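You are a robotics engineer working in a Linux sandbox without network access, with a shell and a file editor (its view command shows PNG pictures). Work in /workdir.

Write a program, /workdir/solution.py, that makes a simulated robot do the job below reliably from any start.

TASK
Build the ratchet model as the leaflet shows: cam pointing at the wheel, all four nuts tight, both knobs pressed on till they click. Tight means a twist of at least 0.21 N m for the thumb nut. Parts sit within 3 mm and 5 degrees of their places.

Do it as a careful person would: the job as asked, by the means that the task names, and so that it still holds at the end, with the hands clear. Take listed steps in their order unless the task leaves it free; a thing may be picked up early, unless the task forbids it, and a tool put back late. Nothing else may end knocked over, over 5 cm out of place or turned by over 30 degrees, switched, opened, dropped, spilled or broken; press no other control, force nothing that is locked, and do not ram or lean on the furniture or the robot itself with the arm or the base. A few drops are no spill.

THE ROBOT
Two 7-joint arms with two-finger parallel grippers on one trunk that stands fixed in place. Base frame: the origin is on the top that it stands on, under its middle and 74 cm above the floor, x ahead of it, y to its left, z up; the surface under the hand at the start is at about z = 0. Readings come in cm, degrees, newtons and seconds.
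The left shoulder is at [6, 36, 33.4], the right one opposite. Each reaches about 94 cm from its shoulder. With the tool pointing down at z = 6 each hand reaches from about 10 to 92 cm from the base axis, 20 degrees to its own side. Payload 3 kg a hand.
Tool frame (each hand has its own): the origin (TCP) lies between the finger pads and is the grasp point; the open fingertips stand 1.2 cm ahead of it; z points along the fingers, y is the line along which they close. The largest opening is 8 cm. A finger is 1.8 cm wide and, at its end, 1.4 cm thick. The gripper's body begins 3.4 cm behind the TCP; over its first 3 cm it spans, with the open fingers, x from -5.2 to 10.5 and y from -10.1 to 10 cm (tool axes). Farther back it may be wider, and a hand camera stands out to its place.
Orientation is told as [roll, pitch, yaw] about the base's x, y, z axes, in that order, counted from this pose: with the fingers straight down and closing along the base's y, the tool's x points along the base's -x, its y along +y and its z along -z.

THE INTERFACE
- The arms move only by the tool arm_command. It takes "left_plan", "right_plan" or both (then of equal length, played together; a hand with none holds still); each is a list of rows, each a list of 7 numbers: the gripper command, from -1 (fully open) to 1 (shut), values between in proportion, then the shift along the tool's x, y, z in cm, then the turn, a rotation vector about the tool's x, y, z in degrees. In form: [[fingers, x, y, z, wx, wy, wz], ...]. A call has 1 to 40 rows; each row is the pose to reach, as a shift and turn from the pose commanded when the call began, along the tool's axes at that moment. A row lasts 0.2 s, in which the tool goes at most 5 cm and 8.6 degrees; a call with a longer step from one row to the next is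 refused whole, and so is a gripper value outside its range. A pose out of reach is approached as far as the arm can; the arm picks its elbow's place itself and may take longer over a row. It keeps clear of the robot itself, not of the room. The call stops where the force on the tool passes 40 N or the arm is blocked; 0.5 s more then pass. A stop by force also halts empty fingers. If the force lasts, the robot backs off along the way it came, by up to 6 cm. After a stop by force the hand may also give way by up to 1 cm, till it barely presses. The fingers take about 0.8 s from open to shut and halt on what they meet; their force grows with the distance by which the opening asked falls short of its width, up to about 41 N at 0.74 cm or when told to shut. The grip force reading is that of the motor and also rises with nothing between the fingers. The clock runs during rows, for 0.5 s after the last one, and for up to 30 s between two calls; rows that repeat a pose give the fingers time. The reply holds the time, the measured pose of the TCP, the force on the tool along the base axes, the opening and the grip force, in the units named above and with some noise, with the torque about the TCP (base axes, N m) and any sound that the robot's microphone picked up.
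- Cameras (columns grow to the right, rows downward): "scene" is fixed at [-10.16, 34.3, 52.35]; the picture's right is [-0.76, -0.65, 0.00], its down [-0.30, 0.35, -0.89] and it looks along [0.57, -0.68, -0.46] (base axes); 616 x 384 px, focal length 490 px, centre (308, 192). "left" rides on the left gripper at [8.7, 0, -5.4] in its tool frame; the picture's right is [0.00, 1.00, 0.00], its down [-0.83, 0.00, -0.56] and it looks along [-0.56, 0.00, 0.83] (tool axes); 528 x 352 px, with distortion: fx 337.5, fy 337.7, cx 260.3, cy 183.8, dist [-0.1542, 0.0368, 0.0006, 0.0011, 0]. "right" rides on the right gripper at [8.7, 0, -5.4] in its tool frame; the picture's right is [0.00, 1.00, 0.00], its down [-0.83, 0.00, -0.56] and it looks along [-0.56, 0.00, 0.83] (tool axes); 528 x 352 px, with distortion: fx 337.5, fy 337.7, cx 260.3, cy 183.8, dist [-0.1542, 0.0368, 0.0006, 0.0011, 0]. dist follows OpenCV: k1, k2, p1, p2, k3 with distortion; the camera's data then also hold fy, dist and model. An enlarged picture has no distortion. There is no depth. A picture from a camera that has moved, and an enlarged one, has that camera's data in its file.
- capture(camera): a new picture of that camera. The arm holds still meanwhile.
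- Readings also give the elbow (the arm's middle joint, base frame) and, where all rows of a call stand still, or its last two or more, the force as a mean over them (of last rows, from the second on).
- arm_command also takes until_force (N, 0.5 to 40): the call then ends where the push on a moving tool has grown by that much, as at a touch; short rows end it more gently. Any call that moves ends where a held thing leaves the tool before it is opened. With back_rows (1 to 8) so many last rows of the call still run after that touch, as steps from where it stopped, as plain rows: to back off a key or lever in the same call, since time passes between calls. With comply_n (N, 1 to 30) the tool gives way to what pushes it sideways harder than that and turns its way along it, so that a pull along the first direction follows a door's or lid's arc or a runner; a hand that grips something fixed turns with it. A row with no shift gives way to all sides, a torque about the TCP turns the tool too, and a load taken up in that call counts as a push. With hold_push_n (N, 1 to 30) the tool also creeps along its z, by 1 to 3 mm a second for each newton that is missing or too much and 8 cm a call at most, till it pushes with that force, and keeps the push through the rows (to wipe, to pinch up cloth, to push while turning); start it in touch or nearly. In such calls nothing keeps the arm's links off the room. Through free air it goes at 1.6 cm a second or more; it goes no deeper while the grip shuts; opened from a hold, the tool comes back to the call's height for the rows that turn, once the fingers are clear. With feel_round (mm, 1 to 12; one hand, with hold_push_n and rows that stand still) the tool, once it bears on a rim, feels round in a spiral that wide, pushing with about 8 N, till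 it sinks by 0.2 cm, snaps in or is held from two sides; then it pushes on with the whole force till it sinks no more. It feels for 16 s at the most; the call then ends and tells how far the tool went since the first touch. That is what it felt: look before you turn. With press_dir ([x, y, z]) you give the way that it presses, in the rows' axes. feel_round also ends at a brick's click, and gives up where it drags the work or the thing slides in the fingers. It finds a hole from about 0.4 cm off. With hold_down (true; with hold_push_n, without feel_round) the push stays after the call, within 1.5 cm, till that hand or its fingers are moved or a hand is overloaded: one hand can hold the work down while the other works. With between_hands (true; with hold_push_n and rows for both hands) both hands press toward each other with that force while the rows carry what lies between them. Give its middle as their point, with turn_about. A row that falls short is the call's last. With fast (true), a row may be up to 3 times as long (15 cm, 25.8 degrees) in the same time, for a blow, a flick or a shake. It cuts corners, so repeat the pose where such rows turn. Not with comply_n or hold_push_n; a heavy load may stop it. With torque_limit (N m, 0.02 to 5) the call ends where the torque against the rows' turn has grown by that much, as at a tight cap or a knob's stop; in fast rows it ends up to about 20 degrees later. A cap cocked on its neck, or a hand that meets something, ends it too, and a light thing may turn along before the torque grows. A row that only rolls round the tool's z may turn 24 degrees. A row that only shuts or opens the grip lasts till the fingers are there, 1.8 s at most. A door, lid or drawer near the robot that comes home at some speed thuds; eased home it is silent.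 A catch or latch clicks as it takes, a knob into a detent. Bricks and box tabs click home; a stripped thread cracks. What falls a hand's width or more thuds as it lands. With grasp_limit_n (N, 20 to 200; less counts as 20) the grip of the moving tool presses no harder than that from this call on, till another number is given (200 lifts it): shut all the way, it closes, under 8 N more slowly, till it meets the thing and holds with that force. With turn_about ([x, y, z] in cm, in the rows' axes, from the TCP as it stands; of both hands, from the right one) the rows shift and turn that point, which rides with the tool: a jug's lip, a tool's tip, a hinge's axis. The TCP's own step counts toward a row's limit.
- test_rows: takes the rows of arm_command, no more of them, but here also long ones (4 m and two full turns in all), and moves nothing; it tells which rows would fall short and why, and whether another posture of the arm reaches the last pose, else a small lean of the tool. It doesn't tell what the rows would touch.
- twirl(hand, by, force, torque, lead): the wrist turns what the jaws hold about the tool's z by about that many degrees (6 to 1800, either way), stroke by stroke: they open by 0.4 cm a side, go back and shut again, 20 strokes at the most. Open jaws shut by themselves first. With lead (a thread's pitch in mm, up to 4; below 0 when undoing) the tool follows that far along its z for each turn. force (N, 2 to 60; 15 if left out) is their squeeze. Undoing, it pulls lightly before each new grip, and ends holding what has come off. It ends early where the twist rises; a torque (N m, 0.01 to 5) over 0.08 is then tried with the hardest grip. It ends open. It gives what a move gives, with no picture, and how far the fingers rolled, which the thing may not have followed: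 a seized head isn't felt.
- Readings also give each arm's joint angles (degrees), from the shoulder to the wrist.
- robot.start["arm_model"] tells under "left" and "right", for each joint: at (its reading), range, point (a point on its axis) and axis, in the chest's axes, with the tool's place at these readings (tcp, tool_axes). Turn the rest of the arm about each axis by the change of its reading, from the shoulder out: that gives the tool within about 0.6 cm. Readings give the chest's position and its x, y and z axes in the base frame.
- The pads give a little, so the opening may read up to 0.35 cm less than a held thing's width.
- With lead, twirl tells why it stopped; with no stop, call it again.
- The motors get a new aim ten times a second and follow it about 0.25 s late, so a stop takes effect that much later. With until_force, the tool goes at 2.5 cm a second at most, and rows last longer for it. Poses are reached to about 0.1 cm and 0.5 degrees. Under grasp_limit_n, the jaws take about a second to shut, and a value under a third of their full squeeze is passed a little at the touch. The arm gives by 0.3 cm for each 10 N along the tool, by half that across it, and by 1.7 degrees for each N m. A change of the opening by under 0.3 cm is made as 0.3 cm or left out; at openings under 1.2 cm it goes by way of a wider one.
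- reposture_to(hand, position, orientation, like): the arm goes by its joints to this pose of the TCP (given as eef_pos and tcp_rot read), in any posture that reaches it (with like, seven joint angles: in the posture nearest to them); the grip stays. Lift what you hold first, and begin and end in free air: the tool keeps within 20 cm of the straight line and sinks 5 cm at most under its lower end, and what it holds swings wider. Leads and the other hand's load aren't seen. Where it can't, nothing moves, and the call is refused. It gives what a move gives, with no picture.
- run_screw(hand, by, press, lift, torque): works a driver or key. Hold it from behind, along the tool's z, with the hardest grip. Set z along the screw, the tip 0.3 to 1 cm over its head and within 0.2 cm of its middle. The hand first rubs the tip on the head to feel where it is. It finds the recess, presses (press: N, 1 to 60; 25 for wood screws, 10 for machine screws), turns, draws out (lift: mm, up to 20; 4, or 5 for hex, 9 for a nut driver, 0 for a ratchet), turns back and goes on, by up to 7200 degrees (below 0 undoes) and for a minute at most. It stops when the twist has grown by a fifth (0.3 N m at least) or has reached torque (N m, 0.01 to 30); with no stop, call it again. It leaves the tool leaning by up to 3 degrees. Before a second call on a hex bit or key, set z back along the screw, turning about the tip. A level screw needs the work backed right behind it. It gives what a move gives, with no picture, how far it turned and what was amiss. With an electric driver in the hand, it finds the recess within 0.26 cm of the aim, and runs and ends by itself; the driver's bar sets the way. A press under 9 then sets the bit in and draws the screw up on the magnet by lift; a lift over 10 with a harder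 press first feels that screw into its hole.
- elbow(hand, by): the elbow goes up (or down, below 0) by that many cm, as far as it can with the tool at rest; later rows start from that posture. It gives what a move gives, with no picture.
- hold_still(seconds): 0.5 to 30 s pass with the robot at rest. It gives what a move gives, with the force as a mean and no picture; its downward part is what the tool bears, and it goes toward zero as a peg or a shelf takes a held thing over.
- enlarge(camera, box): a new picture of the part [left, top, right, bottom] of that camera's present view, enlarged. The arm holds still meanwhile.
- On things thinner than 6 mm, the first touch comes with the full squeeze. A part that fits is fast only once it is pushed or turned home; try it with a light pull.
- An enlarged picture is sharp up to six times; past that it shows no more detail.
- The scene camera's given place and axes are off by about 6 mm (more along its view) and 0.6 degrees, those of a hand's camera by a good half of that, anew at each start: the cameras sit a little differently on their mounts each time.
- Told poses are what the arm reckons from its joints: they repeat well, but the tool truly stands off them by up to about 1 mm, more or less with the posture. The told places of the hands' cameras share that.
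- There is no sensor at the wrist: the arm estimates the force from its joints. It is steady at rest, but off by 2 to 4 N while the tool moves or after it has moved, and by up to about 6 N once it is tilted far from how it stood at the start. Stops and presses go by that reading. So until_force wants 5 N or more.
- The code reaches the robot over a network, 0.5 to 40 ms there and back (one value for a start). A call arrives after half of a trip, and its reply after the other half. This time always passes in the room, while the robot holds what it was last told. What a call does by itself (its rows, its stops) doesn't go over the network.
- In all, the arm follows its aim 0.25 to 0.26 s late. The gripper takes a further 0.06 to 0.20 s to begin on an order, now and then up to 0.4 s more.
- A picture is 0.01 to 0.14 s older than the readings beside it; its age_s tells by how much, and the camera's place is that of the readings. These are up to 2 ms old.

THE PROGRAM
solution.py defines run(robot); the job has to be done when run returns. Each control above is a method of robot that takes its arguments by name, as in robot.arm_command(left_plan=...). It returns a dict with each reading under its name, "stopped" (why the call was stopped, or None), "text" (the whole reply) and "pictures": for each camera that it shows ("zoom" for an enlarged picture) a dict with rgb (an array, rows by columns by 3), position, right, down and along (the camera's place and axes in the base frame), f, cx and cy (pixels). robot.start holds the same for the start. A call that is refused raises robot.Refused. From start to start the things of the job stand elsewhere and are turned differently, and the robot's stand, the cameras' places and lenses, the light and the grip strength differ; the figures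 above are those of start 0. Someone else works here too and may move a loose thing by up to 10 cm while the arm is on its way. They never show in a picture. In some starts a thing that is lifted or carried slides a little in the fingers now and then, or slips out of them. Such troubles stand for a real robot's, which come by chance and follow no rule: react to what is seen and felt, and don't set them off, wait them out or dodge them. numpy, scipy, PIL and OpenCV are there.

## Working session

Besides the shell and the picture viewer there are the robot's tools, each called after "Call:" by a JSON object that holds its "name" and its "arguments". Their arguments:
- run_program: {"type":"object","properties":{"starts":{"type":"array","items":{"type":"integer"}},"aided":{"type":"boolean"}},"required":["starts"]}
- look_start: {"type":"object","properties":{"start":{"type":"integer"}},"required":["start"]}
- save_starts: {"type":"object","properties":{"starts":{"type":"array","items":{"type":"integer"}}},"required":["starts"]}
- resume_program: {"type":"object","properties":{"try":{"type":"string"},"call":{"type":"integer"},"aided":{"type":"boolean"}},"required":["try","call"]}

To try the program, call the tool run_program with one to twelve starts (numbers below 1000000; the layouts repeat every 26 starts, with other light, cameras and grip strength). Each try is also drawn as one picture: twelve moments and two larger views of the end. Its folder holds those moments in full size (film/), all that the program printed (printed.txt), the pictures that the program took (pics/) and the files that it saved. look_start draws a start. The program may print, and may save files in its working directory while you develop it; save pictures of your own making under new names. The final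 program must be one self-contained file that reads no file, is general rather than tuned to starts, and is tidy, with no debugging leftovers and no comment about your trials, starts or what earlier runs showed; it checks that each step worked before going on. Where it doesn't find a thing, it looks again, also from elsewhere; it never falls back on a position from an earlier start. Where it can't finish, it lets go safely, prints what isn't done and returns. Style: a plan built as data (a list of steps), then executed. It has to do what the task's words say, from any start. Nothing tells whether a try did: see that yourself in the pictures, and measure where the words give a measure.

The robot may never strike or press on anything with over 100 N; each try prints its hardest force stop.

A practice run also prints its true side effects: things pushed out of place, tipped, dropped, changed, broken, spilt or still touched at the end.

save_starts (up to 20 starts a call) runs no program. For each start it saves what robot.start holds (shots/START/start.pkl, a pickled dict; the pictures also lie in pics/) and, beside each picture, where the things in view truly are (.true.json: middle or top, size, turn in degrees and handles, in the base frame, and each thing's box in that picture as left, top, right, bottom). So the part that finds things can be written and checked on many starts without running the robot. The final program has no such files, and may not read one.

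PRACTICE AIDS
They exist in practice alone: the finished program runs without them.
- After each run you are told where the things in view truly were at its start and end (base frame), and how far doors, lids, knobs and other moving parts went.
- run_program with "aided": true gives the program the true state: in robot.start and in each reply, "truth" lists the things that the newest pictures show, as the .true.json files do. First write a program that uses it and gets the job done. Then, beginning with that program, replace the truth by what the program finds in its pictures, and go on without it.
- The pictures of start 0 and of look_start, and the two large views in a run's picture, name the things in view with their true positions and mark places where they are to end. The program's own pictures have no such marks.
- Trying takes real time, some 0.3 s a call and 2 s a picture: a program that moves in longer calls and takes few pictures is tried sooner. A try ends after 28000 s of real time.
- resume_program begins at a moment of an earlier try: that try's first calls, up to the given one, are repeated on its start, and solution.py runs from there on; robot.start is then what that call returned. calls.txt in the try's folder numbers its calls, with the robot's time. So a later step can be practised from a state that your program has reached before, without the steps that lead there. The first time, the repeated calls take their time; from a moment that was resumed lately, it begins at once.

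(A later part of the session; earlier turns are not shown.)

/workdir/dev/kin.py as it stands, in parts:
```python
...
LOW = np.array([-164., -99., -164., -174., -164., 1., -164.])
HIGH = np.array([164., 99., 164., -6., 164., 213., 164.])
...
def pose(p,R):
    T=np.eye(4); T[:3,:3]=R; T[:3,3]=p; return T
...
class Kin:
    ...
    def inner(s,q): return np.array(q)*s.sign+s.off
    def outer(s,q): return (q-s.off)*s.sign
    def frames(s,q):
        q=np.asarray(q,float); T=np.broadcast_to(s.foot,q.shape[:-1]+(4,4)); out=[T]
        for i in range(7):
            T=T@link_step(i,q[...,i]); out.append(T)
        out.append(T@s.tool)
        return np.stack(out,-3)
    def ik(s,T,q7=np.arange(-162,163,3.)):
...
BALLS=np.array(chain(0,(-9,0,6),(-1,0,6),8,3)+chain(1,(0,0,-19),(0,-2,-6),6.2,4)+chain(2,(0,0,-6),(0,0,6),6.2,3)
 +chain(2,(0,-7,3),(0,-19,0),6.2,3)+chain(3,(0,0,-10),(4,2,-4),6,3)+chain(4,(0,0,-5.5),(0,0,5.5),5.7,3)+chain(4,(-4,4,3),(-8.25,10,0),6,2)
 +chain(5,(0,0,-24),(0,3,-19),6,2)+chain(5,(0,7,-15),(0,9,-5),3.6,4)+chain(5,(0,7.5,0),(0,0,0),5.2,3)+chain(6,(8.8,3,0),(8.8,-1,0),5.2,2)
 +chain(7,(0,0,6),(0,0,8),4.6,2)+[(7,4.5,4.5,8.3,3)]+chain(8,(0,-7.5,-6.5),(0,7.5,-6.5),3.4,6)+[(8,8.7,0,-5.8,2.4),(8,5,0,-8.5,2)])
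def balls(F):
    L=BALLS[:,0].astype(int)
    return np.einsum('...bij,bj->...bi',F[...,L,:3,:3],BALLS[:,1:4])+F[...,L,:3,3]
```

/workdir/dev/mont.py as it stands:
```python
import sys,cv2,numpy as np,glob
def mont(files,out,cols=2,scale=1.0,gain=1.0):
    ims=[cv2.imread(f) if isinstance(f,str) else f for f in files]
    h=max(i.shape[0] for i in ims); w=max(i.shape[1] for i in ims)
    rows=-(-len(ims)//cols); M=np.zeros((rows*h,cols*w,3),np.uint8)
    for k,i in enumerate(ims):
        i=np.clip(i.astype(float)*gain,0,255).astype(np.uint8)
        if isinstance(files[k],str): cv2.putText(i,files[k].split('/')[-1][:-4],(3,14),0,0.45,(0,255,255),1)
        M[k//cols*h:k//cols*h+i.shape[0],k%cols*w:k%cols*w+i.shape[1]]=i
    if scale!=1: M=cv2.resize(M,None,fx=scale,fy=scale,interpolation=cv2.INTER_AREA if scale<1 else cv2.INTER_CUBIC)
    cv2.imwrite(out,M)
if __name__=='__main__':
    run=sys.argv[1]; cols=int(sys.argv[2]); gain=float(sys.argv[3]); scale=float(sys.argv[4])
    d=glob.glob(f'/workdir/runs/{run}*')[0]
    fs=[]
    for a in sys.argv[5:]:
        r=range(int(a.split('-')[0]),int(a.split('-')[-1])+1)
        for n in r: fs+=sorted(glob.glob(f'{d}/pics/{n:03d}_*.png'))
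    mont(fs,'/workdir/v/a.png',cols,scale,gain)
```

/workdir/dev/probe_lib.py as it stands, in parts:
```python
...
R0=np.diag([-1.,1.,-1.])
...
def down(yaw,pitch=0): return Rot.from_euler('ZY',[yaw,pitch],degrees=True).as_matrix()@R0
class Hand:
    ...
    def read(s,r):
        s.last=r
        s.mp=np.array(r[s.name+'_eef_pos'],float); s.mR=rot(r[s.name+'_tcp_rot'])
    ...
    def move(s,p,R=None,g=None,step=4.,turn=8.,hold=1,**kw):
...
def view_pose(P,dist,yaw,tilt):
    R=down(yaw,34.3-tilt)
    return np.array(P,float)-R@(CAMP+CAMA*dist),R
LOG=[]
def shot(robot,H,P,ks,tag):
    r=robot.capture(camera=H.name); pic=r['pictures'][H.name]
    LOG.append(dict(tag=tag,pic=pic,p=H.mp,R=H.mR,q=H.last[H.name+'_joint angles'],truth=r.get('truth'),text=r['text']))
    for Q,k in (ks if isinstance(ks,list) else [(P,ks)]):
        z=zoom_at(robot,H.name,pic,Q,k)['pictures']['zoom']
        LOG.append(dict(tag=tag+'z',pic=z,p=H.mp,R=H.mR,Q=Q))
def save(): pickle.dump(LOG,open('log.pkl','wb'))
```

View /workdir/v/a.png

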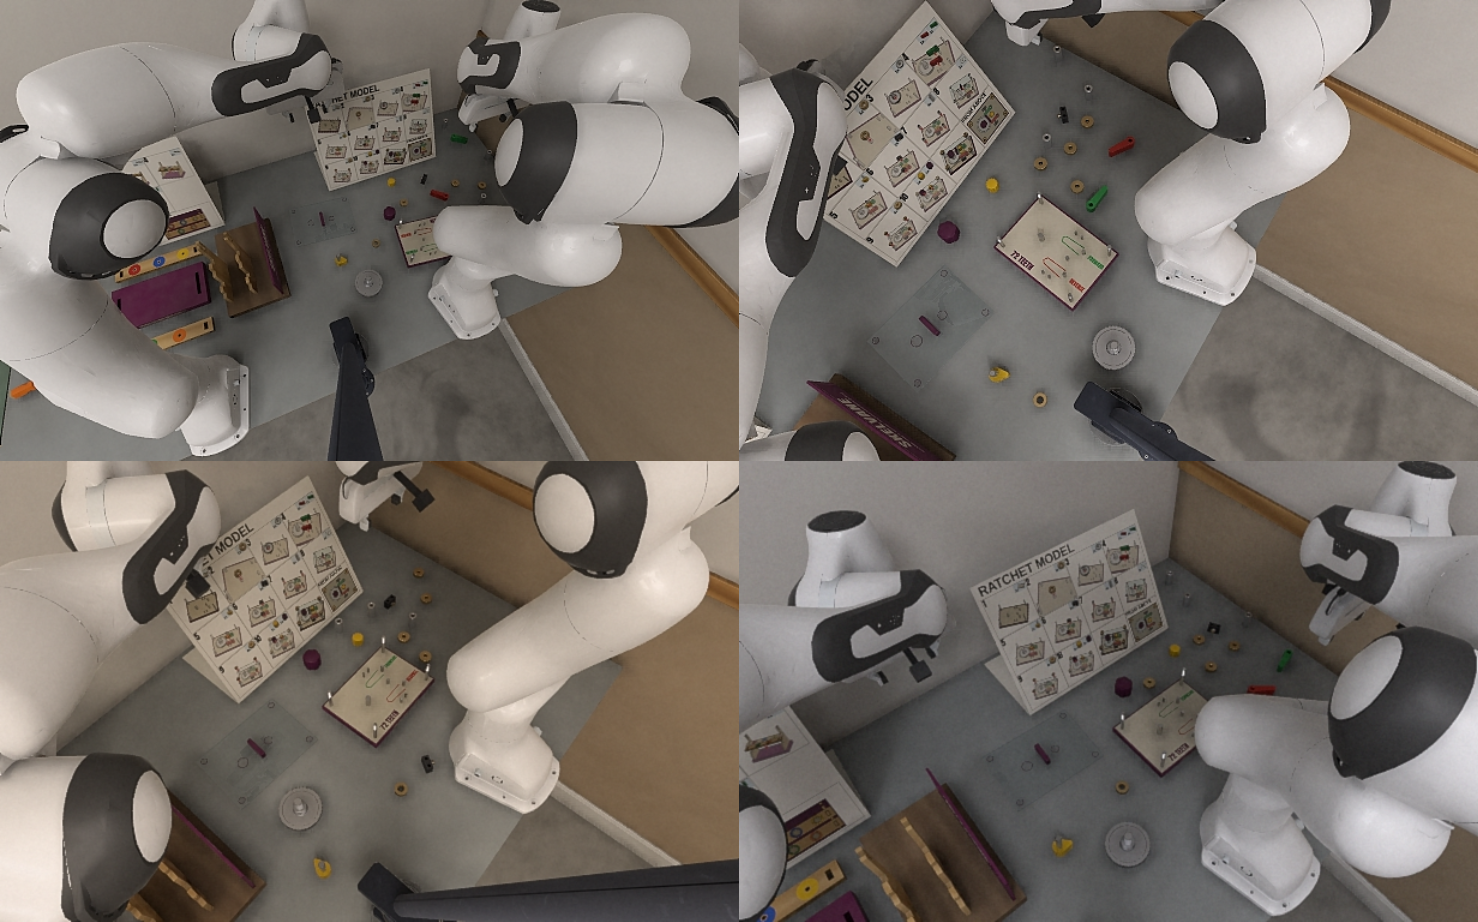

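```bash
cd /workdir; cat > dev/t.py <<'E'
import pickle,numpy as np
def hit(s,u,v,z):
    p=pickle.load(open(f'shots/{s}/start.pkl','rb'))['pictures']['scene']
    d=p['along']+p['right']*(u/1.2-p['cx'])/p['f']+p['down']*(v/1.2-p['cy'])/p['f']
    return (p['position']+d*(z-p['position'][2])/d[2]).round(1)
print('9 floor',hit(9,1258-739,281,-74),hit(9,1470-739,425,-74),'edge',hit(9,1120-739,70,0),hit(9,1225-739,130,0),'leaf',hit(9,893-739,266,0),hit(9,1014-739,116,0))
print('6 floor',hit(6,556,806-461,-74),hit(6,640,866-461,-74),'edge',hit(6,622,668-461,0),hit(6,420,557-461,0),'leaf',hit(6,246,701-461,0),hit(6,363,593-461,0))
print('2 floor',hit(2,503,335,-74),hit(2,572,455,-74),'leaf',hit(2,328,190,0),hit(2,436,157,0))
print('21 leaf',hit(21,1030-739,714-461,0),hit(21,1167-739,631-461,0),'edge',hit(21,1170-739,556-461,0),hit(21,1300-739,642-461,0))
E
python3 dev/t.py
cat >> dev/probe_lib.py <<'E'
def rpy(R): return [float(x) for x in Rot.from_matrix(R@R0).as_euler('xyz',degrees=True)]
def go(H,p,R,wall=-56,ceil=None):
    K=Kin(H.name); q0=K.inner(H.last[H.name+'_joint angles'])
    Q=K.ik(pose(p,R))
    if len(Q)==0: print('no ik',p); return False
    F=K.frames(Q); B=balls(F)
    ok=(B[:,:,1]-BALLS[:,4]).min(1)>wall
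    margin=np.minimum(Q-LOW,HIGH-Q).min(1)
    cost=np.abs(Q[:,2])*0.5+np.abs(Q[:,4])*0.2+np.abs(Q-q0)[:,:6].sum(1)*0.1+np.maximum(0,12-margin)*20+1e4*~ok
    for i in np.argsort(cost)[:3]:
        if cost[i]>1e4: break
        t=time.time(); c0=H.last['clock']
        try: r=H.robot.reposture_to(hand=H.name,position=[float(x) for x in p],orientation=rpy(R),like=[float(x) for x in K.outer(Q[i])])
        except H.robot.Refused as e: print('refused',np.round(p,1),K.outer(Q[i]).round(),e); continue
        H.read(r); H.p=np.array(p,float); H.R=R
        print('go',np.round(p,1),'err',(H.mp-p).round(2),Rot.from_matrix(H.mR@R.T).as_rotvec(degrees=True).round(1),'dq',(np.array(r[H.name+'_joint angles'])-K.outer(Q[i])).round(1),'q',K.outer(Q[i]).round(),'dt %.1f'%(r['clock']-c0),'real %.1f'%(time.time()-t),r['stopped'])
        return True
    print('failed',p); return False
E
cat dev/kin.py dev/probe_lib.py > solution.py; cat >> solution.py <<'E'
def run(robot):
    H=Hand(robot,'right'); L=Hand(robot,'left')
    go(L,[35,40,42],down(0)); print(L.last['text'])
    # gripper seen from the other hand
    go(H,[42,-15,30],down(0))
    p,R=view_pose([42,-15,34],38,-90,90)
    go(L,p,R)
    for yaw,g in ((0,-1),(90,-1),(90,1),(0,1),(180,-1)):
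        go(H,[42,-15,30],down(yaw)); H.move(H.p,g=g,hold=5)
        shot(robot,L,[42,-15,35],[([42,-15,36],1.7),([42,-15,31],4)],'grip')
        LOG[-1]['other']=(H.mp,H.mR)
    go(L,[35,40,42],down(0))
    parts={'bush':[20,-26,.5],'green':[32.1,-34.5,1.1],'red':[49.4,-37.2,1.1],'spacer':[42.2,-20.1,1.9],'nut':[36.3,-27.6,.8],'yknob':[48.9,-23.8,1],'pknob':[43.9,-3.2,1.6],'block':[17.6,-3.6,1.1],'wheel':[18.9,9.6,2.5],'cover':[43,14.5,1],'cam':[27.6,26.4,2.9]}
    for n,P in parts.items():
        k={'wheel':3,'cover':1.4,'green':4,'red':4,'cam':4}.get(n,6)
        views={'bush':((180,34),(180,5),(-135,50)),'green':((0,34),(0,5),(-90,50),(180,45)),'red':((0,34),(0,5),(-90,50)),'block':((180,34),(180,5),(90,34),(135,55),(90,55)),'wheel':((90,34),(90,5),(135,45),(90,60)),'cam':((90,34),(90,5),(135,45),(90,60))}.get(n,((0,34),(0,5),(60,45),(0,60)))
        for yaw,tilt in views:
            p,R=view_pose(P,30,yaw,tilt)
            if go(H,p,R): shot(robot,H,P,k,n)
    # does the elbow drift under plain rows?
    go(H,[40,-15,20],down(0))
    r=robot.elbow(hand='right',by=-8); H.read(r); print(r['right_joint angles'])
    for i in range(3): H.move(H.p+[0,0,5*(-1)**i],hold=10)
    save()
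E
```

```text
9 floor [-17.4 -63.  -74. ] [-95.1 -56.9 -74. ] edge [ 41. -65.   0.] [ 13.  -64.1   0. ] leaf [55.8 -0.5  0. ] [ 54.9 -42.1  -0. ]
6 floor [-18.  -71.2 -74. ] [-48.7 -70.8 -74. ] edge [ -7.5 -72.4   0. ] [ 48.4 -71.4   0. ] leaf [ 51.5 -12.4   0. ] [ 51.9 -52.3   0. ]
2 floor [-14.9 -74.6 -74. ] [-69.1 -74.3 -74. ] leaf [ 52.5 -12.    0. ] [ 51.3 -54.6   0. ]
21 leaf [ 55.7 -21.5   0. ] [ 54.5 -63.1   0. ] edge [ 76.  -85.3   0. ] [ 30.2 -85.9   0. ]
```

Call:
{"name": "run_program", "arguments": {"starts": [7], "aided": true}}

```text
start 7: the program crashed; ended at 0 s after 0 calls; force stops 0; side effects: none; picture: runs/008_start7/film.png
truly, at the start (base frame, cm): ratchet model base middle [30.5, -10.0, 3.7], turned -91.0 degrees; wide bronze bush middle [20.0, -26.0, 0.5], turned 1.0 degrees; toothed ratchet wheel middle [18.9, 9.6, 2.5], turned -116.0 degrees; green model pawl middle [32.1, -34.5, 1.1], turned -17.0 degrees; red model pawl middle [49.4, -37.2, 1.1], turned -95.0 degrees; yellow selector cam middle [27.6, 26.4, 2.9], turned -44.0 degrees; black spring block middle [17.6, -3.6, 1.1], turned -136.0 degrees; black spring block middle [11.6, -15.3, 1.1], turned 71.0 degrees; cover spacer middle [39.8, -40.1, 1.9], turned -46.0 degrees; cover spacer middle [42.2, -20.1, 1.9], turned -131.0 degrees; cover spacer middle [43.3, -9.1, 1.9], turned -157.0 degrees; cover spacer middle [26.8, -25.6, 1.9], turned -16.0 degrees; clear model cover middle [43.0, 14.5, 1.2], turned -94.0 degrees; thumb nut middle [43.9, -30.0, 0.8], turned -27.0 degrees; thumb nut middle [24.8, -34.6, 0.8], turned -146.0 degrees; thumb nut middle [36.3, -27.6, 0.8], turned 66.0 degrees
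truly, at the end (base frame, cm): ratchet model base middle [30.5, -10.0, 3.7], turned -91.0 degrees; wide bronze bush middle [20.0, -26.0, 0.5], turned 1.0 degrees; toothed ratchet wheel middle [18.9, 9.6, 2.5], turned -116.0 degrees; green model pawl middle [32.1, -34.5, 1.1], turned -17.0 degrees; red model pawl middle [49.4, -37.2, 1.1], turned -95.0 degrees; yellow selector cam middle [27.6, 26.4, 2.9], turned -44.0 degrees; black spring block middle [17.6, -3.6, 1.1], turned -136.0 degrees; black spring block middle [11.6, -15.3, 1.1], turned 71.0 degrees; cover spacer middle [39.8, -40.1, 1.9], turned -46.0 degrees; cover spacer middle [42.2, -20.1, 1.9], turned -131.0 degrees; cover spacer middle [43.3, -9.1, 1.9], turned -157.0 degrees; cover spacer middle [26.8, -25.6, 1.9], turned -16.0 degrees; clear model cover middle [43.0, 14.5, 1.2], turned -94.0 degrees; thumb nut middle [43.9, -30.0, 0.8], turned -27.0 degrees; thumb nut middle [24.8, -34.6, 0.8], turned -146.0 degrees; thumb nut middle [36.3, -27.6, 0.8], turned 66.0 degrees
Traceback (most recent call last):
  File "solution.py", line 133, in run
    go(L,[35,40,42],down(0)); print(L.last['text'])
    ~~^^^^^^^^^^^^^^^^^^^^^^
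  File "solution.py", line 118, in go
    F=K.frames(Q); B=balls(F)
                     ~~~~~^^^
  File "solution.py", line 64, in balls
    return np.einsum('...bij,bj->...bi',F[...,L,:3,:3],BALLS[:,1:4])+F[...,L,:3,3]
           ~~~~~~~~~~~~~~~~~~~~~~~~~~~~~~~~~~~~~~~~~~~~~~~~~~~~~~~~~^~~~~~~~~~~~~~
ValueError: operands could not be broadcast together with shapes (82,43,3) (43,82,3)
```

```bash
cd /workdir; python3 - <<'E'
s=open('dev/kin.py').read()
old=s[s.index("    return np.einsum('...bij"):]
new="    G=np.take(F,L,-3)\n    return (G[...,:3,:3]@BALLS[:,1:4,None])[...,0]+G[...,:3,3]\n"
open('dev/kin.py','w').write(s.replace(old,new))
t=open('solution.py').read()
open('solution.py','w').write(t.replace(old,new).replace('wall=-56','wall=-53'))
E
sed -i 's/wall=-56/wall=-53/' dev/probe_lib.py
```

```text
(no output)
```

Call:
{"name": "run_program", "arguments": {"starts": [7], "aided": true}}

```text
start 7: the program ran to its end; ended at 170 s after 148 calls; force stops 0; side effects: none; picture: runs/009_start7/film.png
truly, at the start (base frame, cm): ratchet model base middle [30.5, -10.0, 3.7], turned -91.0 degrees; wide bronze bush middle [20.0, -26.0, 0.5], turned 1.0 degrees; toothed ratchet wheel middle [18.9, 9.6, 2.5], turned -116.0 degrees; green model pawl middle [32.1, -34.5, 1.1], turned -17.0 degrees; red model pawl middle [49.4, -37.2, 1.1], turned -95.0 degrees; yellow selector cam middle [27.6, 26.4, 2.9], turned -44.0 degrees; black spring block middle [17.6, -3.6, 1.1], turned -136.0 degrees; black spring block middle [11.6, -15.3, 1.1], turned 71.0 degrees; cover spacer middle [39.8, -40.1, 1.9], turned -46.0 degrees; cover spacer middle [42.2, -20.1, 1.9], turned -131.0 degrees; cover spacer middle [43.3, -9.1, 1.9], turned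 -157.0 degrees; cover spacer middle [26.8, -25.6, 1.9], turned -16.0 degrees; clear model cover middle [43.0, 14.5, 1.2], turned -94.0 degrees; thumb nut middle [43.9, -30.0, 0.8], turned -27.0 degrees; thumb nut middle [24.8, -34.6, 0.8], turned -146.0 degrees; thumb nut middle [36.3, -27.6, 0.8], turned 66.0 degrees
truly, at the end (base frame, cm): ratchet model base middle [30.5, -10.0, 3.7], turned -91.0 degrees; wide bronze bush middle [20.0, -26.0, 0.5], turned 1.0 degrees; toothed ratchet wheel middle [18.9, 9.6, 2.5], turned -116.0 degrees; green model pawl middle [32.1, -34.5, 1.1], turned -17.0 degrees; red model pawl middle [49.4, -37.2, 1.1], turned -95.0 degrees; yellow selector cam middle [27.6, 26.4, 2.9], turned -44.0 degrees; black spring block middle [17.6, -3.6, 1.1], turned -136.0 degrees; black spring block middle [11.6, -15.3, 1.1], turned 71.0 degrees; cover spacer middle [39.8, -40.1, 1.9], turned -46.0 degrees; cover spacer middle [42.2, -20.1, 1.9], turned -131.0 degrees; cover spacer middle [43.3, -9.1, 1.9], turned -157.0 degrees; cover spacer middle [26.8, -25.6, 1.9], turned -16.0 degrees; clear model cover middle [43.0, 14.5, 1.2], turned -94.0 degrees; thumb nut middle [43.9, -30.0, 0.8], turned -27.0 degrees; thumb nut middle [24.8, -34.6, 0.8], turned -146.0 degrees; thumb nut middle [36.3, -27.6, 0.8], turned 66.0 degrees
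5. 151.  17.  36. -90.] dt 2.7 real 0.7 None
go [18.9 -6.2 16.4] err [ 0.   -0.05 -0.01] [-0.   0.   0.2] dq [ 1.2 -0.1 -1.1 -0.2 -1.   0.1  0.9] q [  93.   -9.  -52.  162. -120.  -14.   72.] dt 4.7 real 1.2 None
go [34.9 14.5 20.4] err [ 0.05 -0.01 -0.  ] [-0.1 -0.2  0.2] dq [ 1.6 -0.  -1.6  0.   0.3  0.1 -0.3] q [ 60.  15.   0. 119.   0.  46.  60.] dt 3.6 real 0.9 None
go [45.3 14.5 21.9] err [-0.01 -0.05 -0.02] [ 0.   0.  -0.2] dq [-2.4 -0.1  2.9  0.3 -1.5 -0.6  1. ] q [47. 35. -1. 84. 21. 83. 39.] dt 1.9 real 0.4 None
go [37.2  4.4 18.5] err [-0.02  0.04 -0.02] [-0.  -0.2  0.2] dq [-6.5  0.   6.4  0.1 -1.2 -0.2  0.7] q [ 64.   4. -11. 142.   5.  24. -12.] dt 2.5 real 0.6 None
go [27.2 14.5 14.9] err [-0.04 -0.01  0.05] [ 0.2  0.2 -0.2] dq [ 0.3 -0.1 -0.4  0.1  0.4 -0.1 -0.1] q [ 89.  16. -18. 131. -39.  32. 105.] dt 3.6 real 0.8 None
go [27.6 18.3 22.3] err [ 0.    0.02 -0.  ] [ 0.1  0.1 -0.1] dq [-1.6  0.   1.6  0.  -0.3 -0.   0.2] q [ 66.  14.   3. 118.  -1.  49. -21.] dt 3.7 real 0.8 None
refused [27.6 28.7 23.8] [ 77.  57.  -6.  42.  -4. 109. -18.] it found no way there; nothing moved
refused [27.6 28.7 23.8] [ 72.  57.   6.  42. -12. 110. -15.] it found no way there; nothing moved
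refused [27.6 28.7 23.8] [ 81.  58. -17.  42.   4. 109. -21.] it found no way there; nothing moved
failed [27.6        28.74198457 23.80874478]
go [35.8 18.2 20.4] err [-0.06  0.04  0.01] [-0.1 -0.1 -0.1] dq [-2.9 -0.1  3.2  0.1 -1.7 -0.3  1.3] q [ 63.  19.  -4. 113.  16.  46. -87.] dt 2.5 real 0.6 None
go [27.6 10.6 16.8] err [-0.01 -0.08 -0.  ] [ 0.2 -0.  -0.2] dq [-3.8  0.   3.8  0.1  0.3 -0.6 -0.3] q [ 63.   7.   7. 144.  57.   9. -75.] dt 1.8 real 0.5 None
go [ 40 -15  20] err [ 0.04 -0.05 -0.01] [0.1 0.2 0.1] dq [-3.4  0.2  3.4 -0.1  1.5  0.2 -1.3] q [ 36. -13.  -5. 155.  -2.  38.  33.] dt 3.4 real 0.9 None
[88.2, -22.6, -59.7, 153.3, -29.7, 42.7, 53.0]
move [ 40. -15.  25.] err [ 0.08  0.02 -4.89] [-0.5 -0.   0.6] F [-0.2, -0.3, 0.4] w 8.0 stop stopped in row 2 (right hand): the arm was blocked (forearm on something outside); the commanded pose is now the measured one t 164.4 real 0.2 [] [88.0, -22.7, -59.3, 153.2, -29.7, 43.1, 52.9]
move [ 40.08 -14.98  15.11] err [-0.02 -0.08  0.  ] [0. 0. 0.] F [-0.7, 0.8, 1.2] w 8.0 stop None t 167.4 real 0.7 [] [96.4, -11.3, -68.3, 155.3, -21.5, 31.0, 46.6]
move [ 40.08 -14.98  20.11] err [-0.03 -0.1   0.01] [ 0.   0.  -0.1] F [-0.5, 1.0, 0.0] w 8.0 stop None t 170.3 real 0.8 [] [87.5, -22.7, -58.8, 153.3, -29.6, 43.1, 52.8]
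```

```bash
cd /workdir; grep -E '^(go|ref|fail|no ik|move)' runs/009_start7/printed.txt | cut -c1-200 | head -52; python3 -c "
import sys;sys.path.insert(0,'dev')
from mont import *
import pickle
L=pickle.load(open('runs/009_start7/log.pkl','rb'))
g=[e['pic']['rgb'][::-1,::-1,::-1] for e in L if e['tag']=='gripz']
mont(g[:9],'v/a.png',3,1,1.0)
"
```

```text
go [35 40 42] err [-0.02  0.03  0.03] [ 0.  -0.1  0.2] dq [ 0.4 -0.1 -0.4 -0.  -0.3  0.   0.4] q [-10. -50.   1. 148.   1.  82.  -9.] dt 2.6 real 0.8 None
go [ 42 -15  30] err [-0.02  0.04 -0.03] [ 0.  -0.1  0. ] dq [ 0.   0.   0.1  0.1 -0.  -0.1  0.1] q [ 29. -21.   1. 145.   0.  55.  30.] dt 4.5 real 0.6 None
go [42.  13.6 38.2] err [-0.01 -0.03  0.01] [0.2 0.2 0.1] dq [-0.1 -0.1  0.3 -0.1 -0.1  0.   0.4] q [   9.  -30.    4.  151.   66.   65. -111.] dt 5.1 real 0.9 None
go [ 42 -15  30] err [-0.02 -0.01 -0.04] [ 0.1 -0.1  0. ] dq [-0.1 -0.1  0.   0.2  0.1 -0.2 -0.1] q [ 29. -21.   1. 145.   0.  55.  30.] dt 3.9 real 0.5 None
move [ 42. -15.  30.] err [-0.02 -0.02 -0.03] [ 0.1 -0.1  0. ] F [-0.1, 0.4, 0.0] w 8.0 stop None t 10.2 real 0.4 [] [29.4, -20.6, 0.8, 145.6, 0.4, 54.9, 29.9]
go [ 42 -15  30] err [-0.03  0.01 -0.03] [-0.   0.1  0.2] dq [ 0.9  0.  -0.9  0.  -0.3 -0.   0.1] q [ 29. -21.   1. 145.   0.  55. -60.] dt 3.0 real 0.7 None
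move [ 42. -15.  30.] err [-0.03  0.01 -0.03] [-0.   0.1  0.1] F [-0.7, 1.5, -0.6] w 8.0 stop None t 14.9 real 0.5 [] [30.4, -20.5, -0.1, 145.4, 0.0, 55.1, -59.8]
go [ 42 -15  30] err [-0.03  0.01 -0.03] [0.1 0.1 0.1] dq [ 0.9  0.  -0.9  0.  -0.3 -0.   0.2] q [ 29. -21.   1. 145.   0.  55. -60.] dt 0.9 real 0.2 None
move [ 42. -15.  30.] err [-0.03  0.01 -0.03] [-0.   0.1  0.1] F [-0.6, 1.5, -0.6] w 0.0 stop None t 18.4 real 0.6 [] [30.4, -20.5, -0.1, 145.4, 0.0, 55.1, -59.8]
go [ 42 -15  30] err [-0.01 -0.01 -0.02] [ 0.   0.  -0.1] dq [-1.6  0.   1.4  0.   0.7 -0.  -0.5] q [ 29. -21.   1. 145.   0.  55.  30.] dt 3.0 real 0.8 None
move [ 42. -15.  30.] err [-0.01  0.   -0.02] [0. 0. 0.] F [0.4, 0.6, 0.2] w 0.0 stop None t 23.1 real 0.5 [] [27.9, -20.5, 2.2, 145.4, 1.0, 55.1, 29.4]
go [ 42 -15  30] err [ 0.03  0.   -0.05] [-0.1 -0.   0.2] dq [ 1.7  0.1 -1.7 -0.1 -0.9 -0.   0.5] q [  29.  -21.    1.  145.    0.   55. -150.] dt 5.1 real 1.3 None
move [ 42. -15.  30.] err [ 0.01  0.   -0.05] [-0.1 -0.   0.2] F [0.3, 2.0, 0.6] w 8.0 stop None t 30.8 real 0.7 [] [31.2, -20.4, -0.9, 145.4, -0.6, 55.1, -149.5]
go [35 40 42] err [-0.03  0.    0.  ] [ 0.  -0.1  0.1] dq [ 0.5 -0.2 -0.5  0.1 -0.3 -0.1  0.4] q [-10. -50.   1. 148.   1.  82.  -9.] dt 26.4 real 0.8 None
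no ik [ 28.08841475 -26.          19.92261689]
no ik [ 17.65801543 -26.          21.40874478]
go [ 29.3 -16.7  16.9] err [ 0.03  0.03 -0.02] [ 0.  -0.1  0. ] dq [-0.5  0.1  0.6  0.   0.1 -0.2  0. ] q [  42.  -17.   -2.  162.   -2.   51. -183.] dt 4.8 real 0.6 None
no ik [ 24.01158525 -34.5         20.52261689]
go [ 34.4 -34.5  22. ] err [-0.    0.03 -0.03] [ 0.1 -0.1 -0.2] dq [-0.2  0.1  0.2  0.1  0.3 -0.1  0. ] q [  7. -18.  -5. 153.  -0.  74.   3.] dt 5.2 real 1.4 None
refused [ 32.1 -21.4  17.5] [-33. -80.  82. 162.  64.  80.  78.] it found no way there; nothing moved
go [ 32.1 -21.4  17.5] err [ 0.03 -0.01 -0.03] [ 0.   0.1 -0.2] dq [-0.3 -0.2  0.1 -0.2  0.1  0.3  0. ] q [-31. -73.  80. 162.  60.  73.  81.] dt 3.3 real 0.9 None
go [ 43.7 -34.5  18.6] err [-0.05  0.01  0.03] [-0.2 -0.2 -0.2] dq [-2.5 -0.2  2.6  0.2  0.4 -0.2 -0.1] q [  -8.  -10.   10.  152.    3.   48. -180.] dt 6.9 real 1.7 None
go [ 41.3 -37.2  20.5] err [ 0.05  0.01 -0.02] [ 0.1  0.1 -0.1] dq [-0.3  0.1  0.4 -0.1  0.3  0.1 -0.1] q [ -4. -22.   3. 163.   1.  40.  -3.] dt 5.0 real 1.2 None
go [ 51.7 -37.2  22. ] err [-0.    0.01 -0.04] [0.1 0.1 0.1] dq [ 3.6  0.  -3.8 -0.   0.6  0.  -0.6] q [ -8.  10.   7. 120.  -2.  79.   0.] dt 2.0 real 0.5 None
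go [ 49.4 -24.1  17.5] err [-0.06 -0.04 -0.04] [0.1 0.  0.1] dq [ 0.4  1.5 -0.3  0.1  2.2  0.1 -1.7] q [107.  19. -86. 143.   7.  41. 105.] dt 4.1 real 1.2 None
go [ 34.1 -20.1  21.3] err [-0.02  0.02  0.02] [-0.1  0.1  0. ] dq [-0.1  0.2  0.  -0.1 -0.   0.3  0. ] q [ 147.   64. -113.  162.   61.   72.  -15.] dt 3.6 real 1.0 None
go [ 44.5 -20.1  22.8] err [-0.02 -0.03  0.04] [-0.2 -0.   0.2] dq [-0.7 -0.   0.8 -0.  -0.2  0.1  0.1] q [ 69.   3. -50. 130.  11.  77.  12.] dt 3.2 real 0.8 None
refused [ 36.4 -30.2  19.4] [ -56.  -82.   72.  168.   81.   89. -105.] it found no way there; nothing moved
refused [ 36.4 -30.2  19.4] [ 124.   82. -108.  168.   81.   89. -105.] it found no way there; nothing moved
go [ 36.4 -30.2  19.4] err [ 0.   -0.05 -0.02] [-0.1  0.1 -0. ] dq [ 2.4  4.7 -2.2  0.3 -2.7 -4.8  1.3] q [ -50.  -66.   67.  169.   74.   73. -102.] dt 4.1 real 1.0 None
go [ 26.4 -20.1  15.8] err [-0.03 -0.04 -0.02] [-0.1 -0.1 -0. ] dq [ 0.9  0.3 -0.   0.4 -2.1 -0.2  2.9] q [  3. -18.  64. 164. 152. -16. -87.] dt 2.8 real 0.8 None
no ik [ 28.21158525 -27.6         20.22261689]
go [ 38.6 -27.6  21.7] err [ 0.02 -0.06  0.01] [ 0.1  0.1 -0. ] dq [-2.1  0.   2.  -0.1  0.4  0.1 -0.4] q [ 17.  -9.  -5. 145.   5.  73.   9.] dt 4.3 real 1.2 None
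failed [ 30.4770911  -37.68557407  18.32242642]
no ik [ 20.51586614 -27.6         14.71120477]
go [ 40.8 -23.8  20.4] err [-0.01 -0.04  0.07] [ 0.2 -0.1 -0.2] dq [ 0.4 -0.2 -0.6  0.1 -0.1 -0.1  0.2] q [ 16. -19.   3. 160.   2.  39.  18.] dt 1.7 real 0.4 None
go [ 51.2 -23.8  21.9] err [ 0.02 -0.04  0.03] [0.1 0.1 0.1] dq [-3.9 -0.   4.  -0.1 -0.7  0.1  0.4] q [ 18.  12.  -6. 119.   7.  79.   9.] dt 2.0 real 0.5 None
go [ 43.1 -33.9  18.5] err [-0.01 -0.02 -0.05] [-0.1 -0.  -0. ] dq [-0.5 -0.   0.6  0.1  0.2 -0.1 -0.1] q [-29. -19.  34. 162.  37.  34. -87.] dt 3.1 real 0.8 None
go [ 33.1 -23.8  14.9] err [-0.06  0.   -0.03] [-0.1  0.1  0.1] dq [-0.1 -0.1  0.1 -0.  -0.1 -0.   0.1] q [ -28.  -20.   50.  162. -144.   -9. -192.] dt 5.1 real 1.4 None
go [35.8 -3.2 21. ] err [-0.    0.06 -0.04] [-0.1  0.1  0.1] dq [-3.1  0.2  3.2 -0.2  0.5  0.2 -0.4] q [ 52.  -7.  -4. 146.  -0.  40.  48.] dt 6.4 real 1.7 None
go [46.2 -3.2 22.5] err [-0.05  0.03 -0.05] [-0.1  0.2 -0.1] dq [ 1.7  0.1 -1.8 -0.1  0.5  0.3 -0.3] q [ 31.  16.   2. 111.  16.  78.  27.] dt 1.8 real 0.5 None
go [ 38.1 -13.3  19.1] err [-0.01  0.04  0.01] [-0.   0.   0.1] dq [ 1.1  0.  -1.2 -0.  -0.9  0.   0.5] q [ 33. -15.   3. 163.  13.  23. -36.] dt 2.3 real 0.6 None
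go [28.1 -3.2 15.5] err [0.06 0.01 0.04] [-0.2 -0.1 -0.1] dq [-0.4 -0.1  0.5 -0.   0.3  0.2 -0.2] q [ 15. -10.  43. 161. -50.  19. 105.] dt 4.2 real 1.1 None
go [25.7 -3.6 20.5] err [ 0.02  0.02 -0.02] [ 0.2 -0.2  0.2] dq [ 0.9 -0.  -1.   0.1 -0.6 -0.4  0.2] q [  61.  -17.   -3.  158.   -2.   39. -120.] dt 6.1 real 1.7 None
go [15.3 -3.6 22. ] err [-0.04 -0.04 -0.03] [ 0.2 -0.  -0.1] dq [-4.5  3.2  4.1  0.4  2.3 -3.6 -1.2] q [136. -41. -51. 162. -66.  71. -48.] dt 2.8 real 0.7 None
go [ 17.6 -11.7  20.5] err [-2.16  6.92  3.75] [-23.3 -16.1  81.7] dq [ 116.9   50.4 -106.7   -9.2 -119.5  -21.4   21.2] q [  5. -87.  70. 170.  69.  90. -75.] dt 2.4 real 0.6 stopped (right hand): th
go [ 27.9 -13.9  16.3] err [-11.99   9.32   8.82] [-24.5 -38.7  35.7] dq [ 152.    33.2 -110.1   -4.  -125.5  -22.7   95.6] q [ -34.  -68.   76.  163.   80.   91. -153.] dt 2.3 real 0.6 stopped (right
go [ 17.6 -18.1  16.3] err [-0.03 -0.03  0.07] [ 0.   0.2 -0.1] dq [-5.3  0.6  2.8  0.7  4.8 -0.8 -6.8] q [  62.  -21.  -31.  169. -159.  -19.  102.] dt 4.4 real 1.1 None
go [18.9  1.5 21.9] err [-0.03 -0.01 -0.02] [ 0.1 -0.1  0. ] dq [-0.9 -0.   1.   0.1  0.3 -0.1 -0.1] q [ 74. -16.  -3. 154.  -1.  42. -18.] dt 4.4 real 1.2 None
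go [18.9 11.9 23.4] err [ 0.01 -0.01 -0.02] [ 0.1 -0.  -0.2] dq [-0.9  0.   0.8  0.1 -0.1 -0.1  0.3] q [ 71.  15.   7. 112.  -8.  82.  -9.] dt 2.1 real 0.5 None
go [27.1  1.4 20. ] err [0.01 0.   0.02] [ 0.1  0.1 -0. ] dq [ 1.7 -0.  -1.8 -0.1 -0.3  0.1  0.2] q [ 63.  -8.  -5. 151.  17.  36. -90.] dt 2.7 real 0.7 None
go [18.9 -6.2 16.4] err [ 0.   -0.05 -0.01] [-0.   0.   0.2] dq [ 1.2 -0.1 -1.1 -0.2 -1.   0.1  0.9] q [  93.   -9.  -52.  162. -120.  -14.   72.] dt 4.7 real 1.2 None
```

View /workdir/v/a.png

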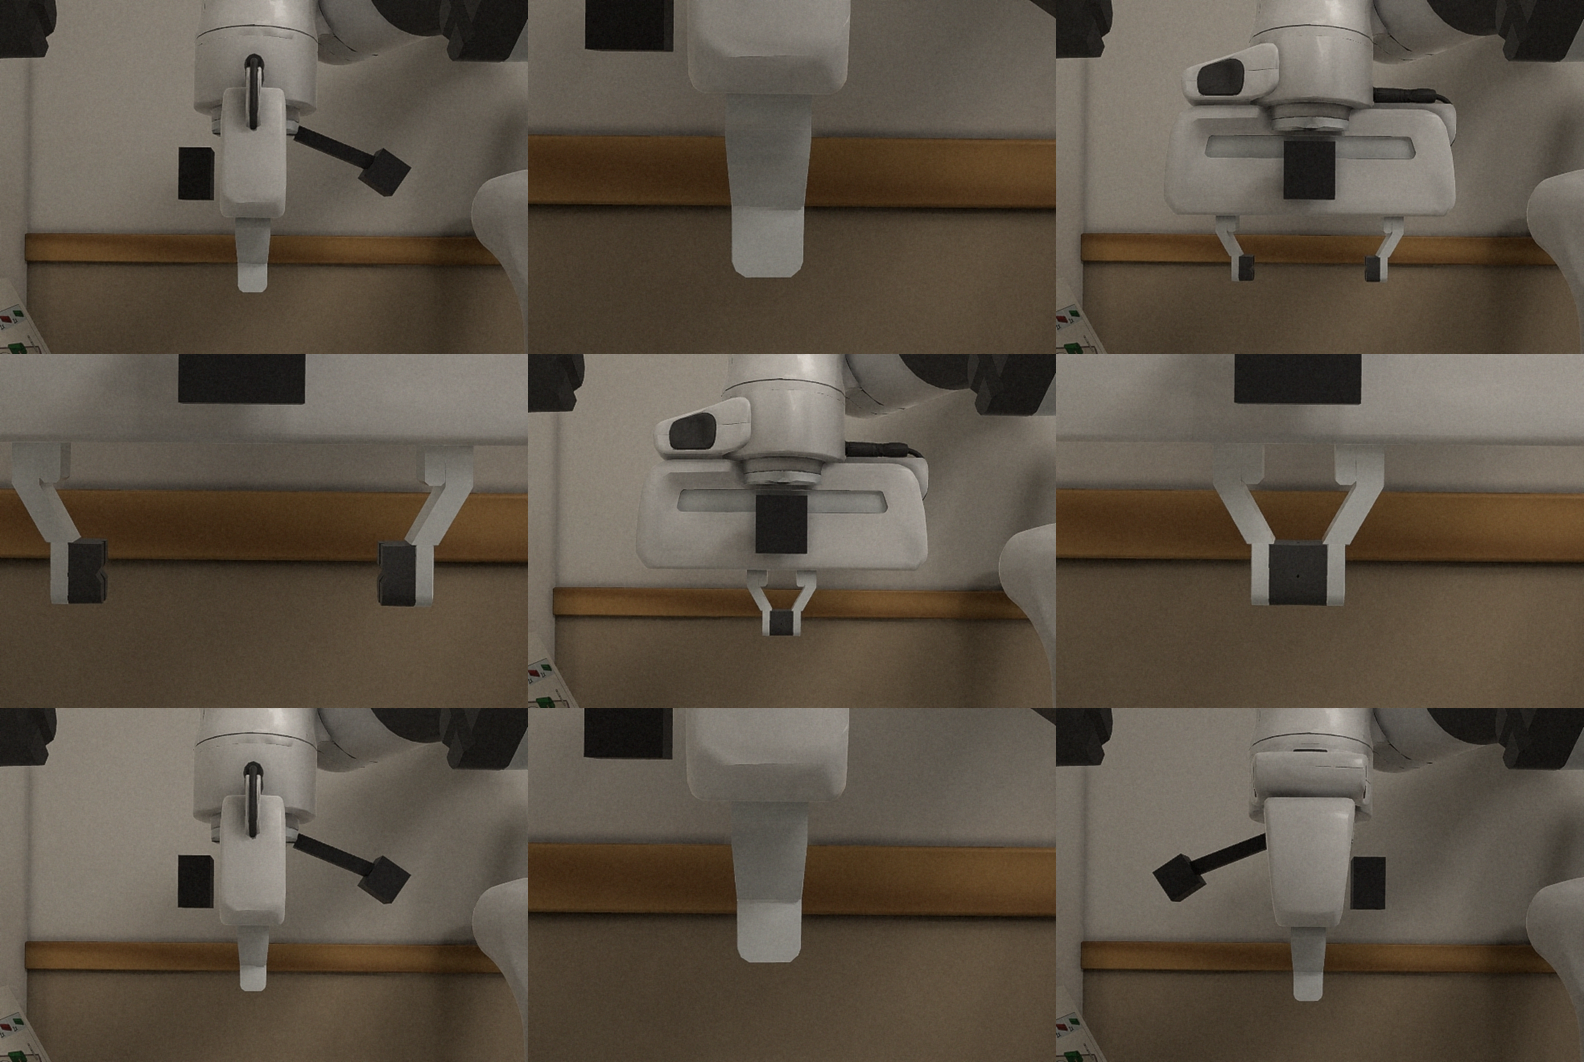

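```bash
cd /workdir; grep -E 'stopped' runs/009_start7/printed.txt | cut -c140-500; python3 -c "
import sys;sys.path.insert(0,'dev')
from mont import *
import pickle
L=pickle.load(open('runs/009_start7/log.pkl','rb'))
g=[e['pic']['rgb'][::-1,::-1,::-1] for e in L if e['tag'][:-1] in ('bush','green','red','spacer','nut')]
print(len(g))
mont(g[:12],'v/a.png',3,0.85,1.3)
g=[e['pic']['rgb'][::-1,::-1,::-1] for e in L if e['tag'][:-1] in ('block','wheel','cam')]
print(len(g))
mont(g[:12],'v/b.png',3,0.85,1.3)
"
```

```text
170.  69.  90. -75.] dt 2.4 real 0.6 stopped (right hand): the arm was blocked (upper arm on something outside); the commanded pose is now the measured one
  76.  163.   80.   91. -153.] dt 2.3 real 0.6 stopped (right hand): the arm was blocked (upper arm on something outside); the commanded pose is now the measured one
ocked (forearm on something outside); the commanded pose is now the measured one t 164.4 real 0.2 [] [88.0, -22.7, -59.3, 153.2, -29.7, 43.1, 52.9]
12
12
```

View /workdir/v/a.png

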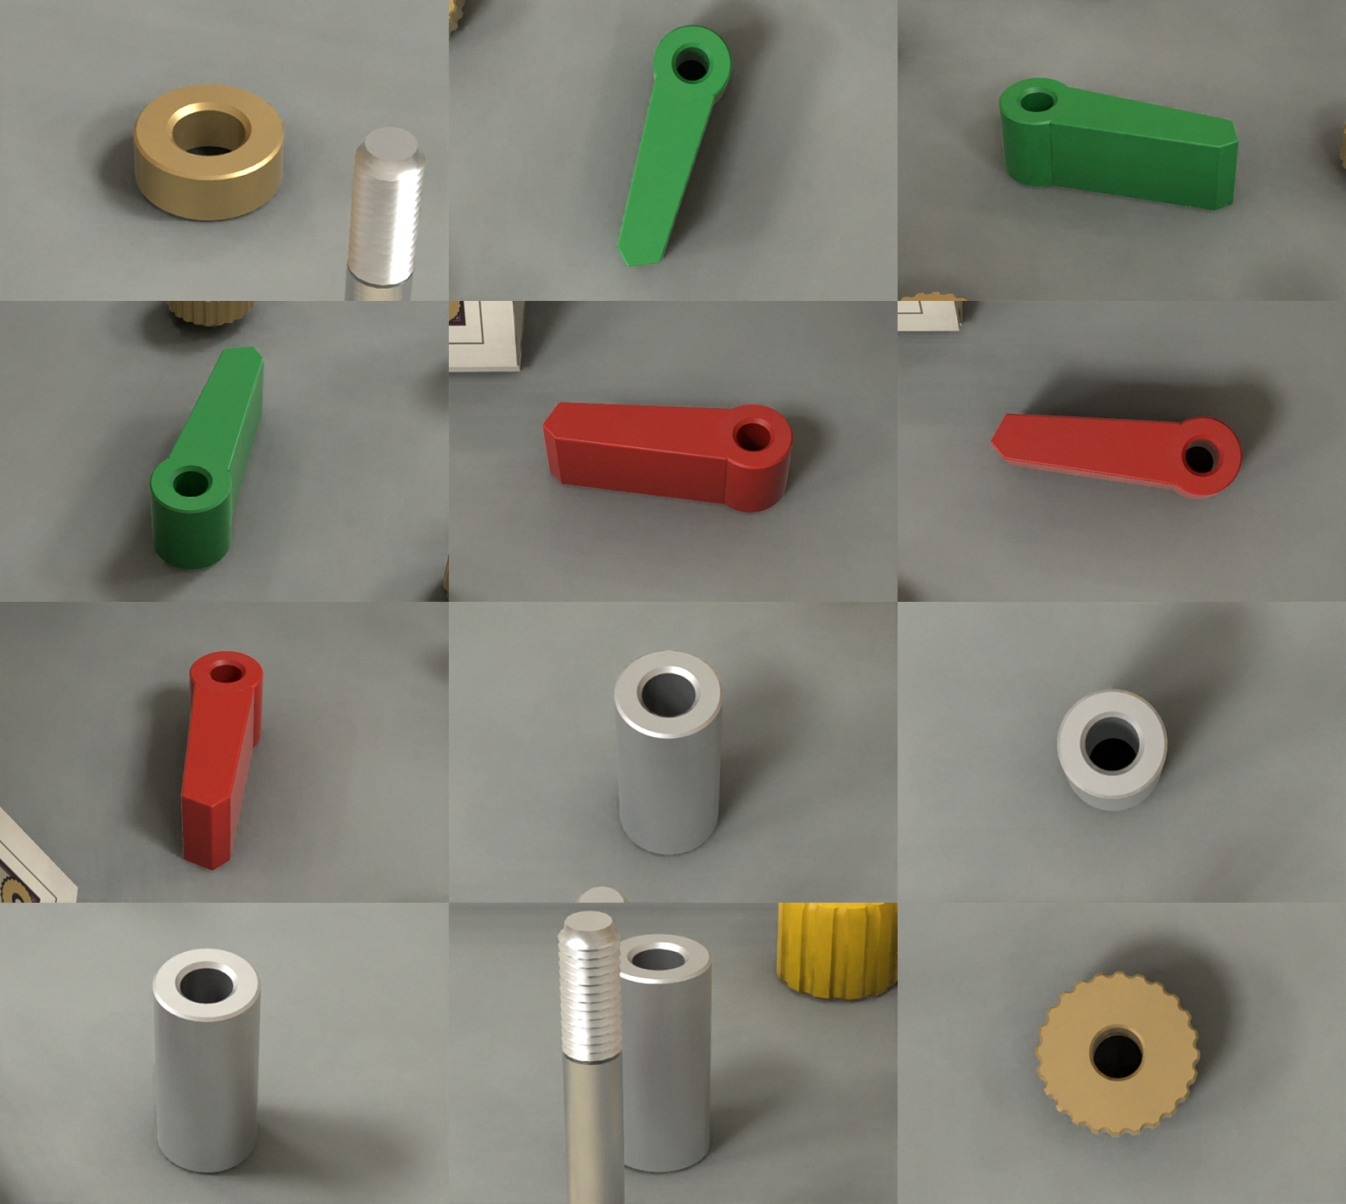

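View /workdir/v/b.png

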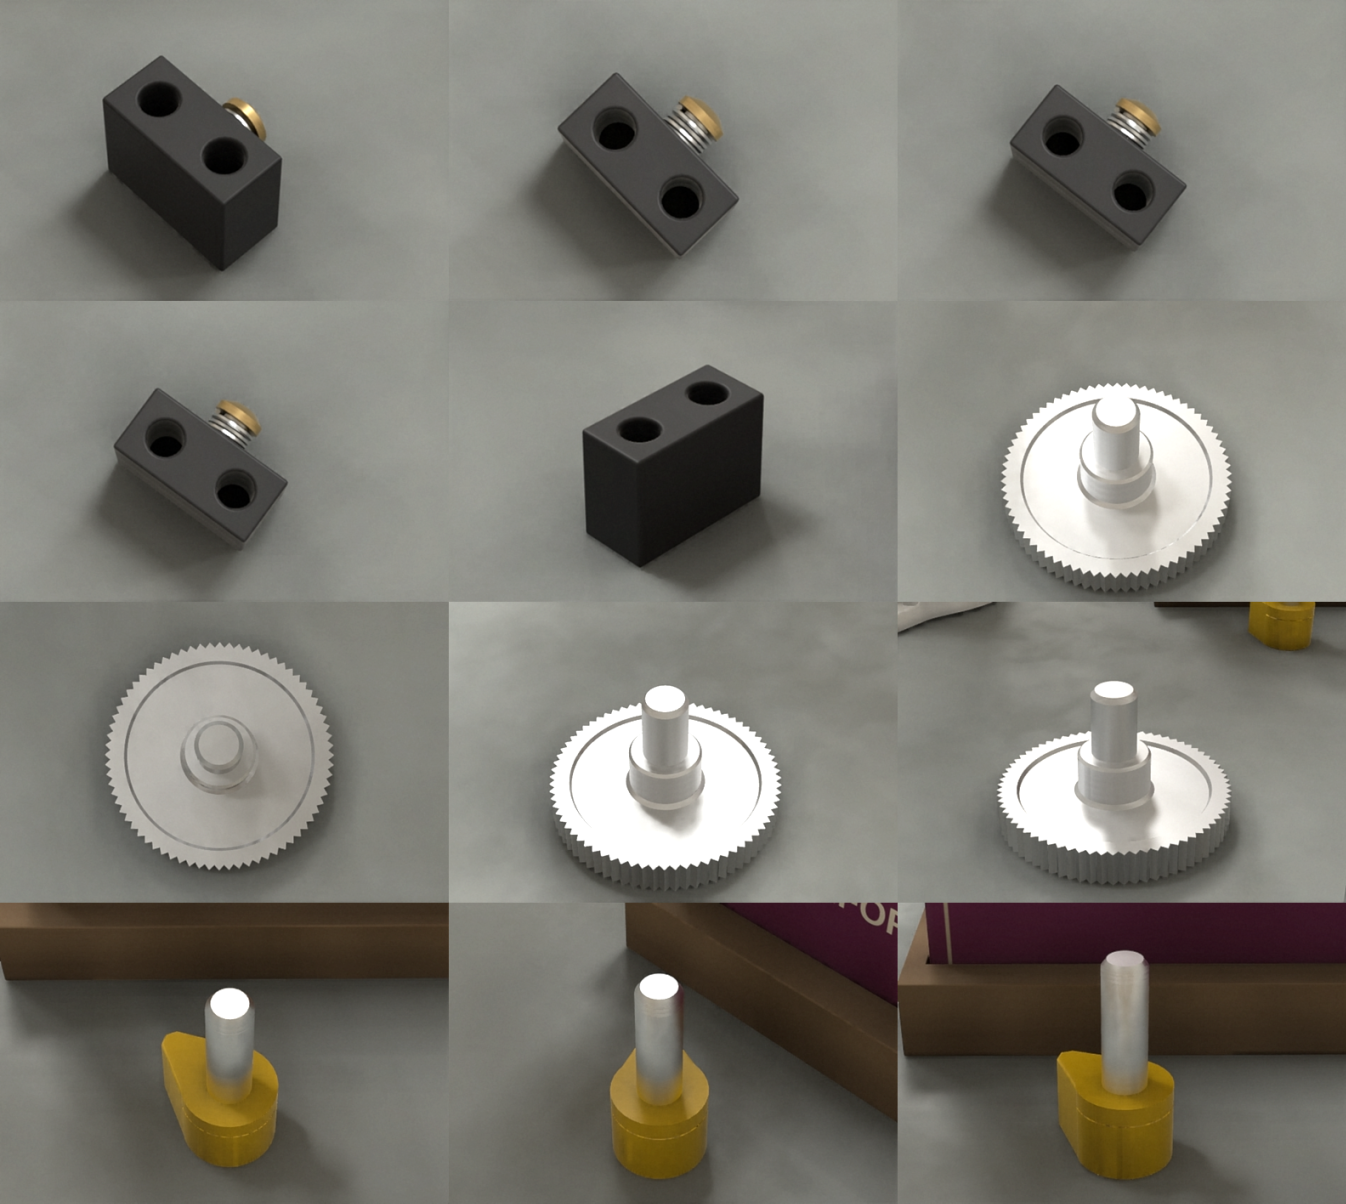

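```bash
cd /workdir; python3 -c "
import sys;sys.path.insert(0,'dev')
from mont import *
import pickle
L=pickle.load(open('runs/009_start7/log.pkl','rb'))
g=[e['pic']['rgb'][::-1,::-1,::-1] for e in L if e['tag'][:-1] in ('yknob','pknob','cover')]
print(len(g))
mont([g[i] for i in (0,1,3,4,5,7,8,9,10)],'v/a.png',3,0.85,1.3)
L=pickle.load(open('runs/007_start7/log.pkl','rb'))
g=[e['pic']['rgb'][::-1,::-1,::-1] for e in L if e['tag']=='basez']
print(len(g))
mont([g[i] for i in (9,10,12,63,64,65,66,68,71)],'v/b.png',3,0.85,1.0)
"
```

```text
12
108
```

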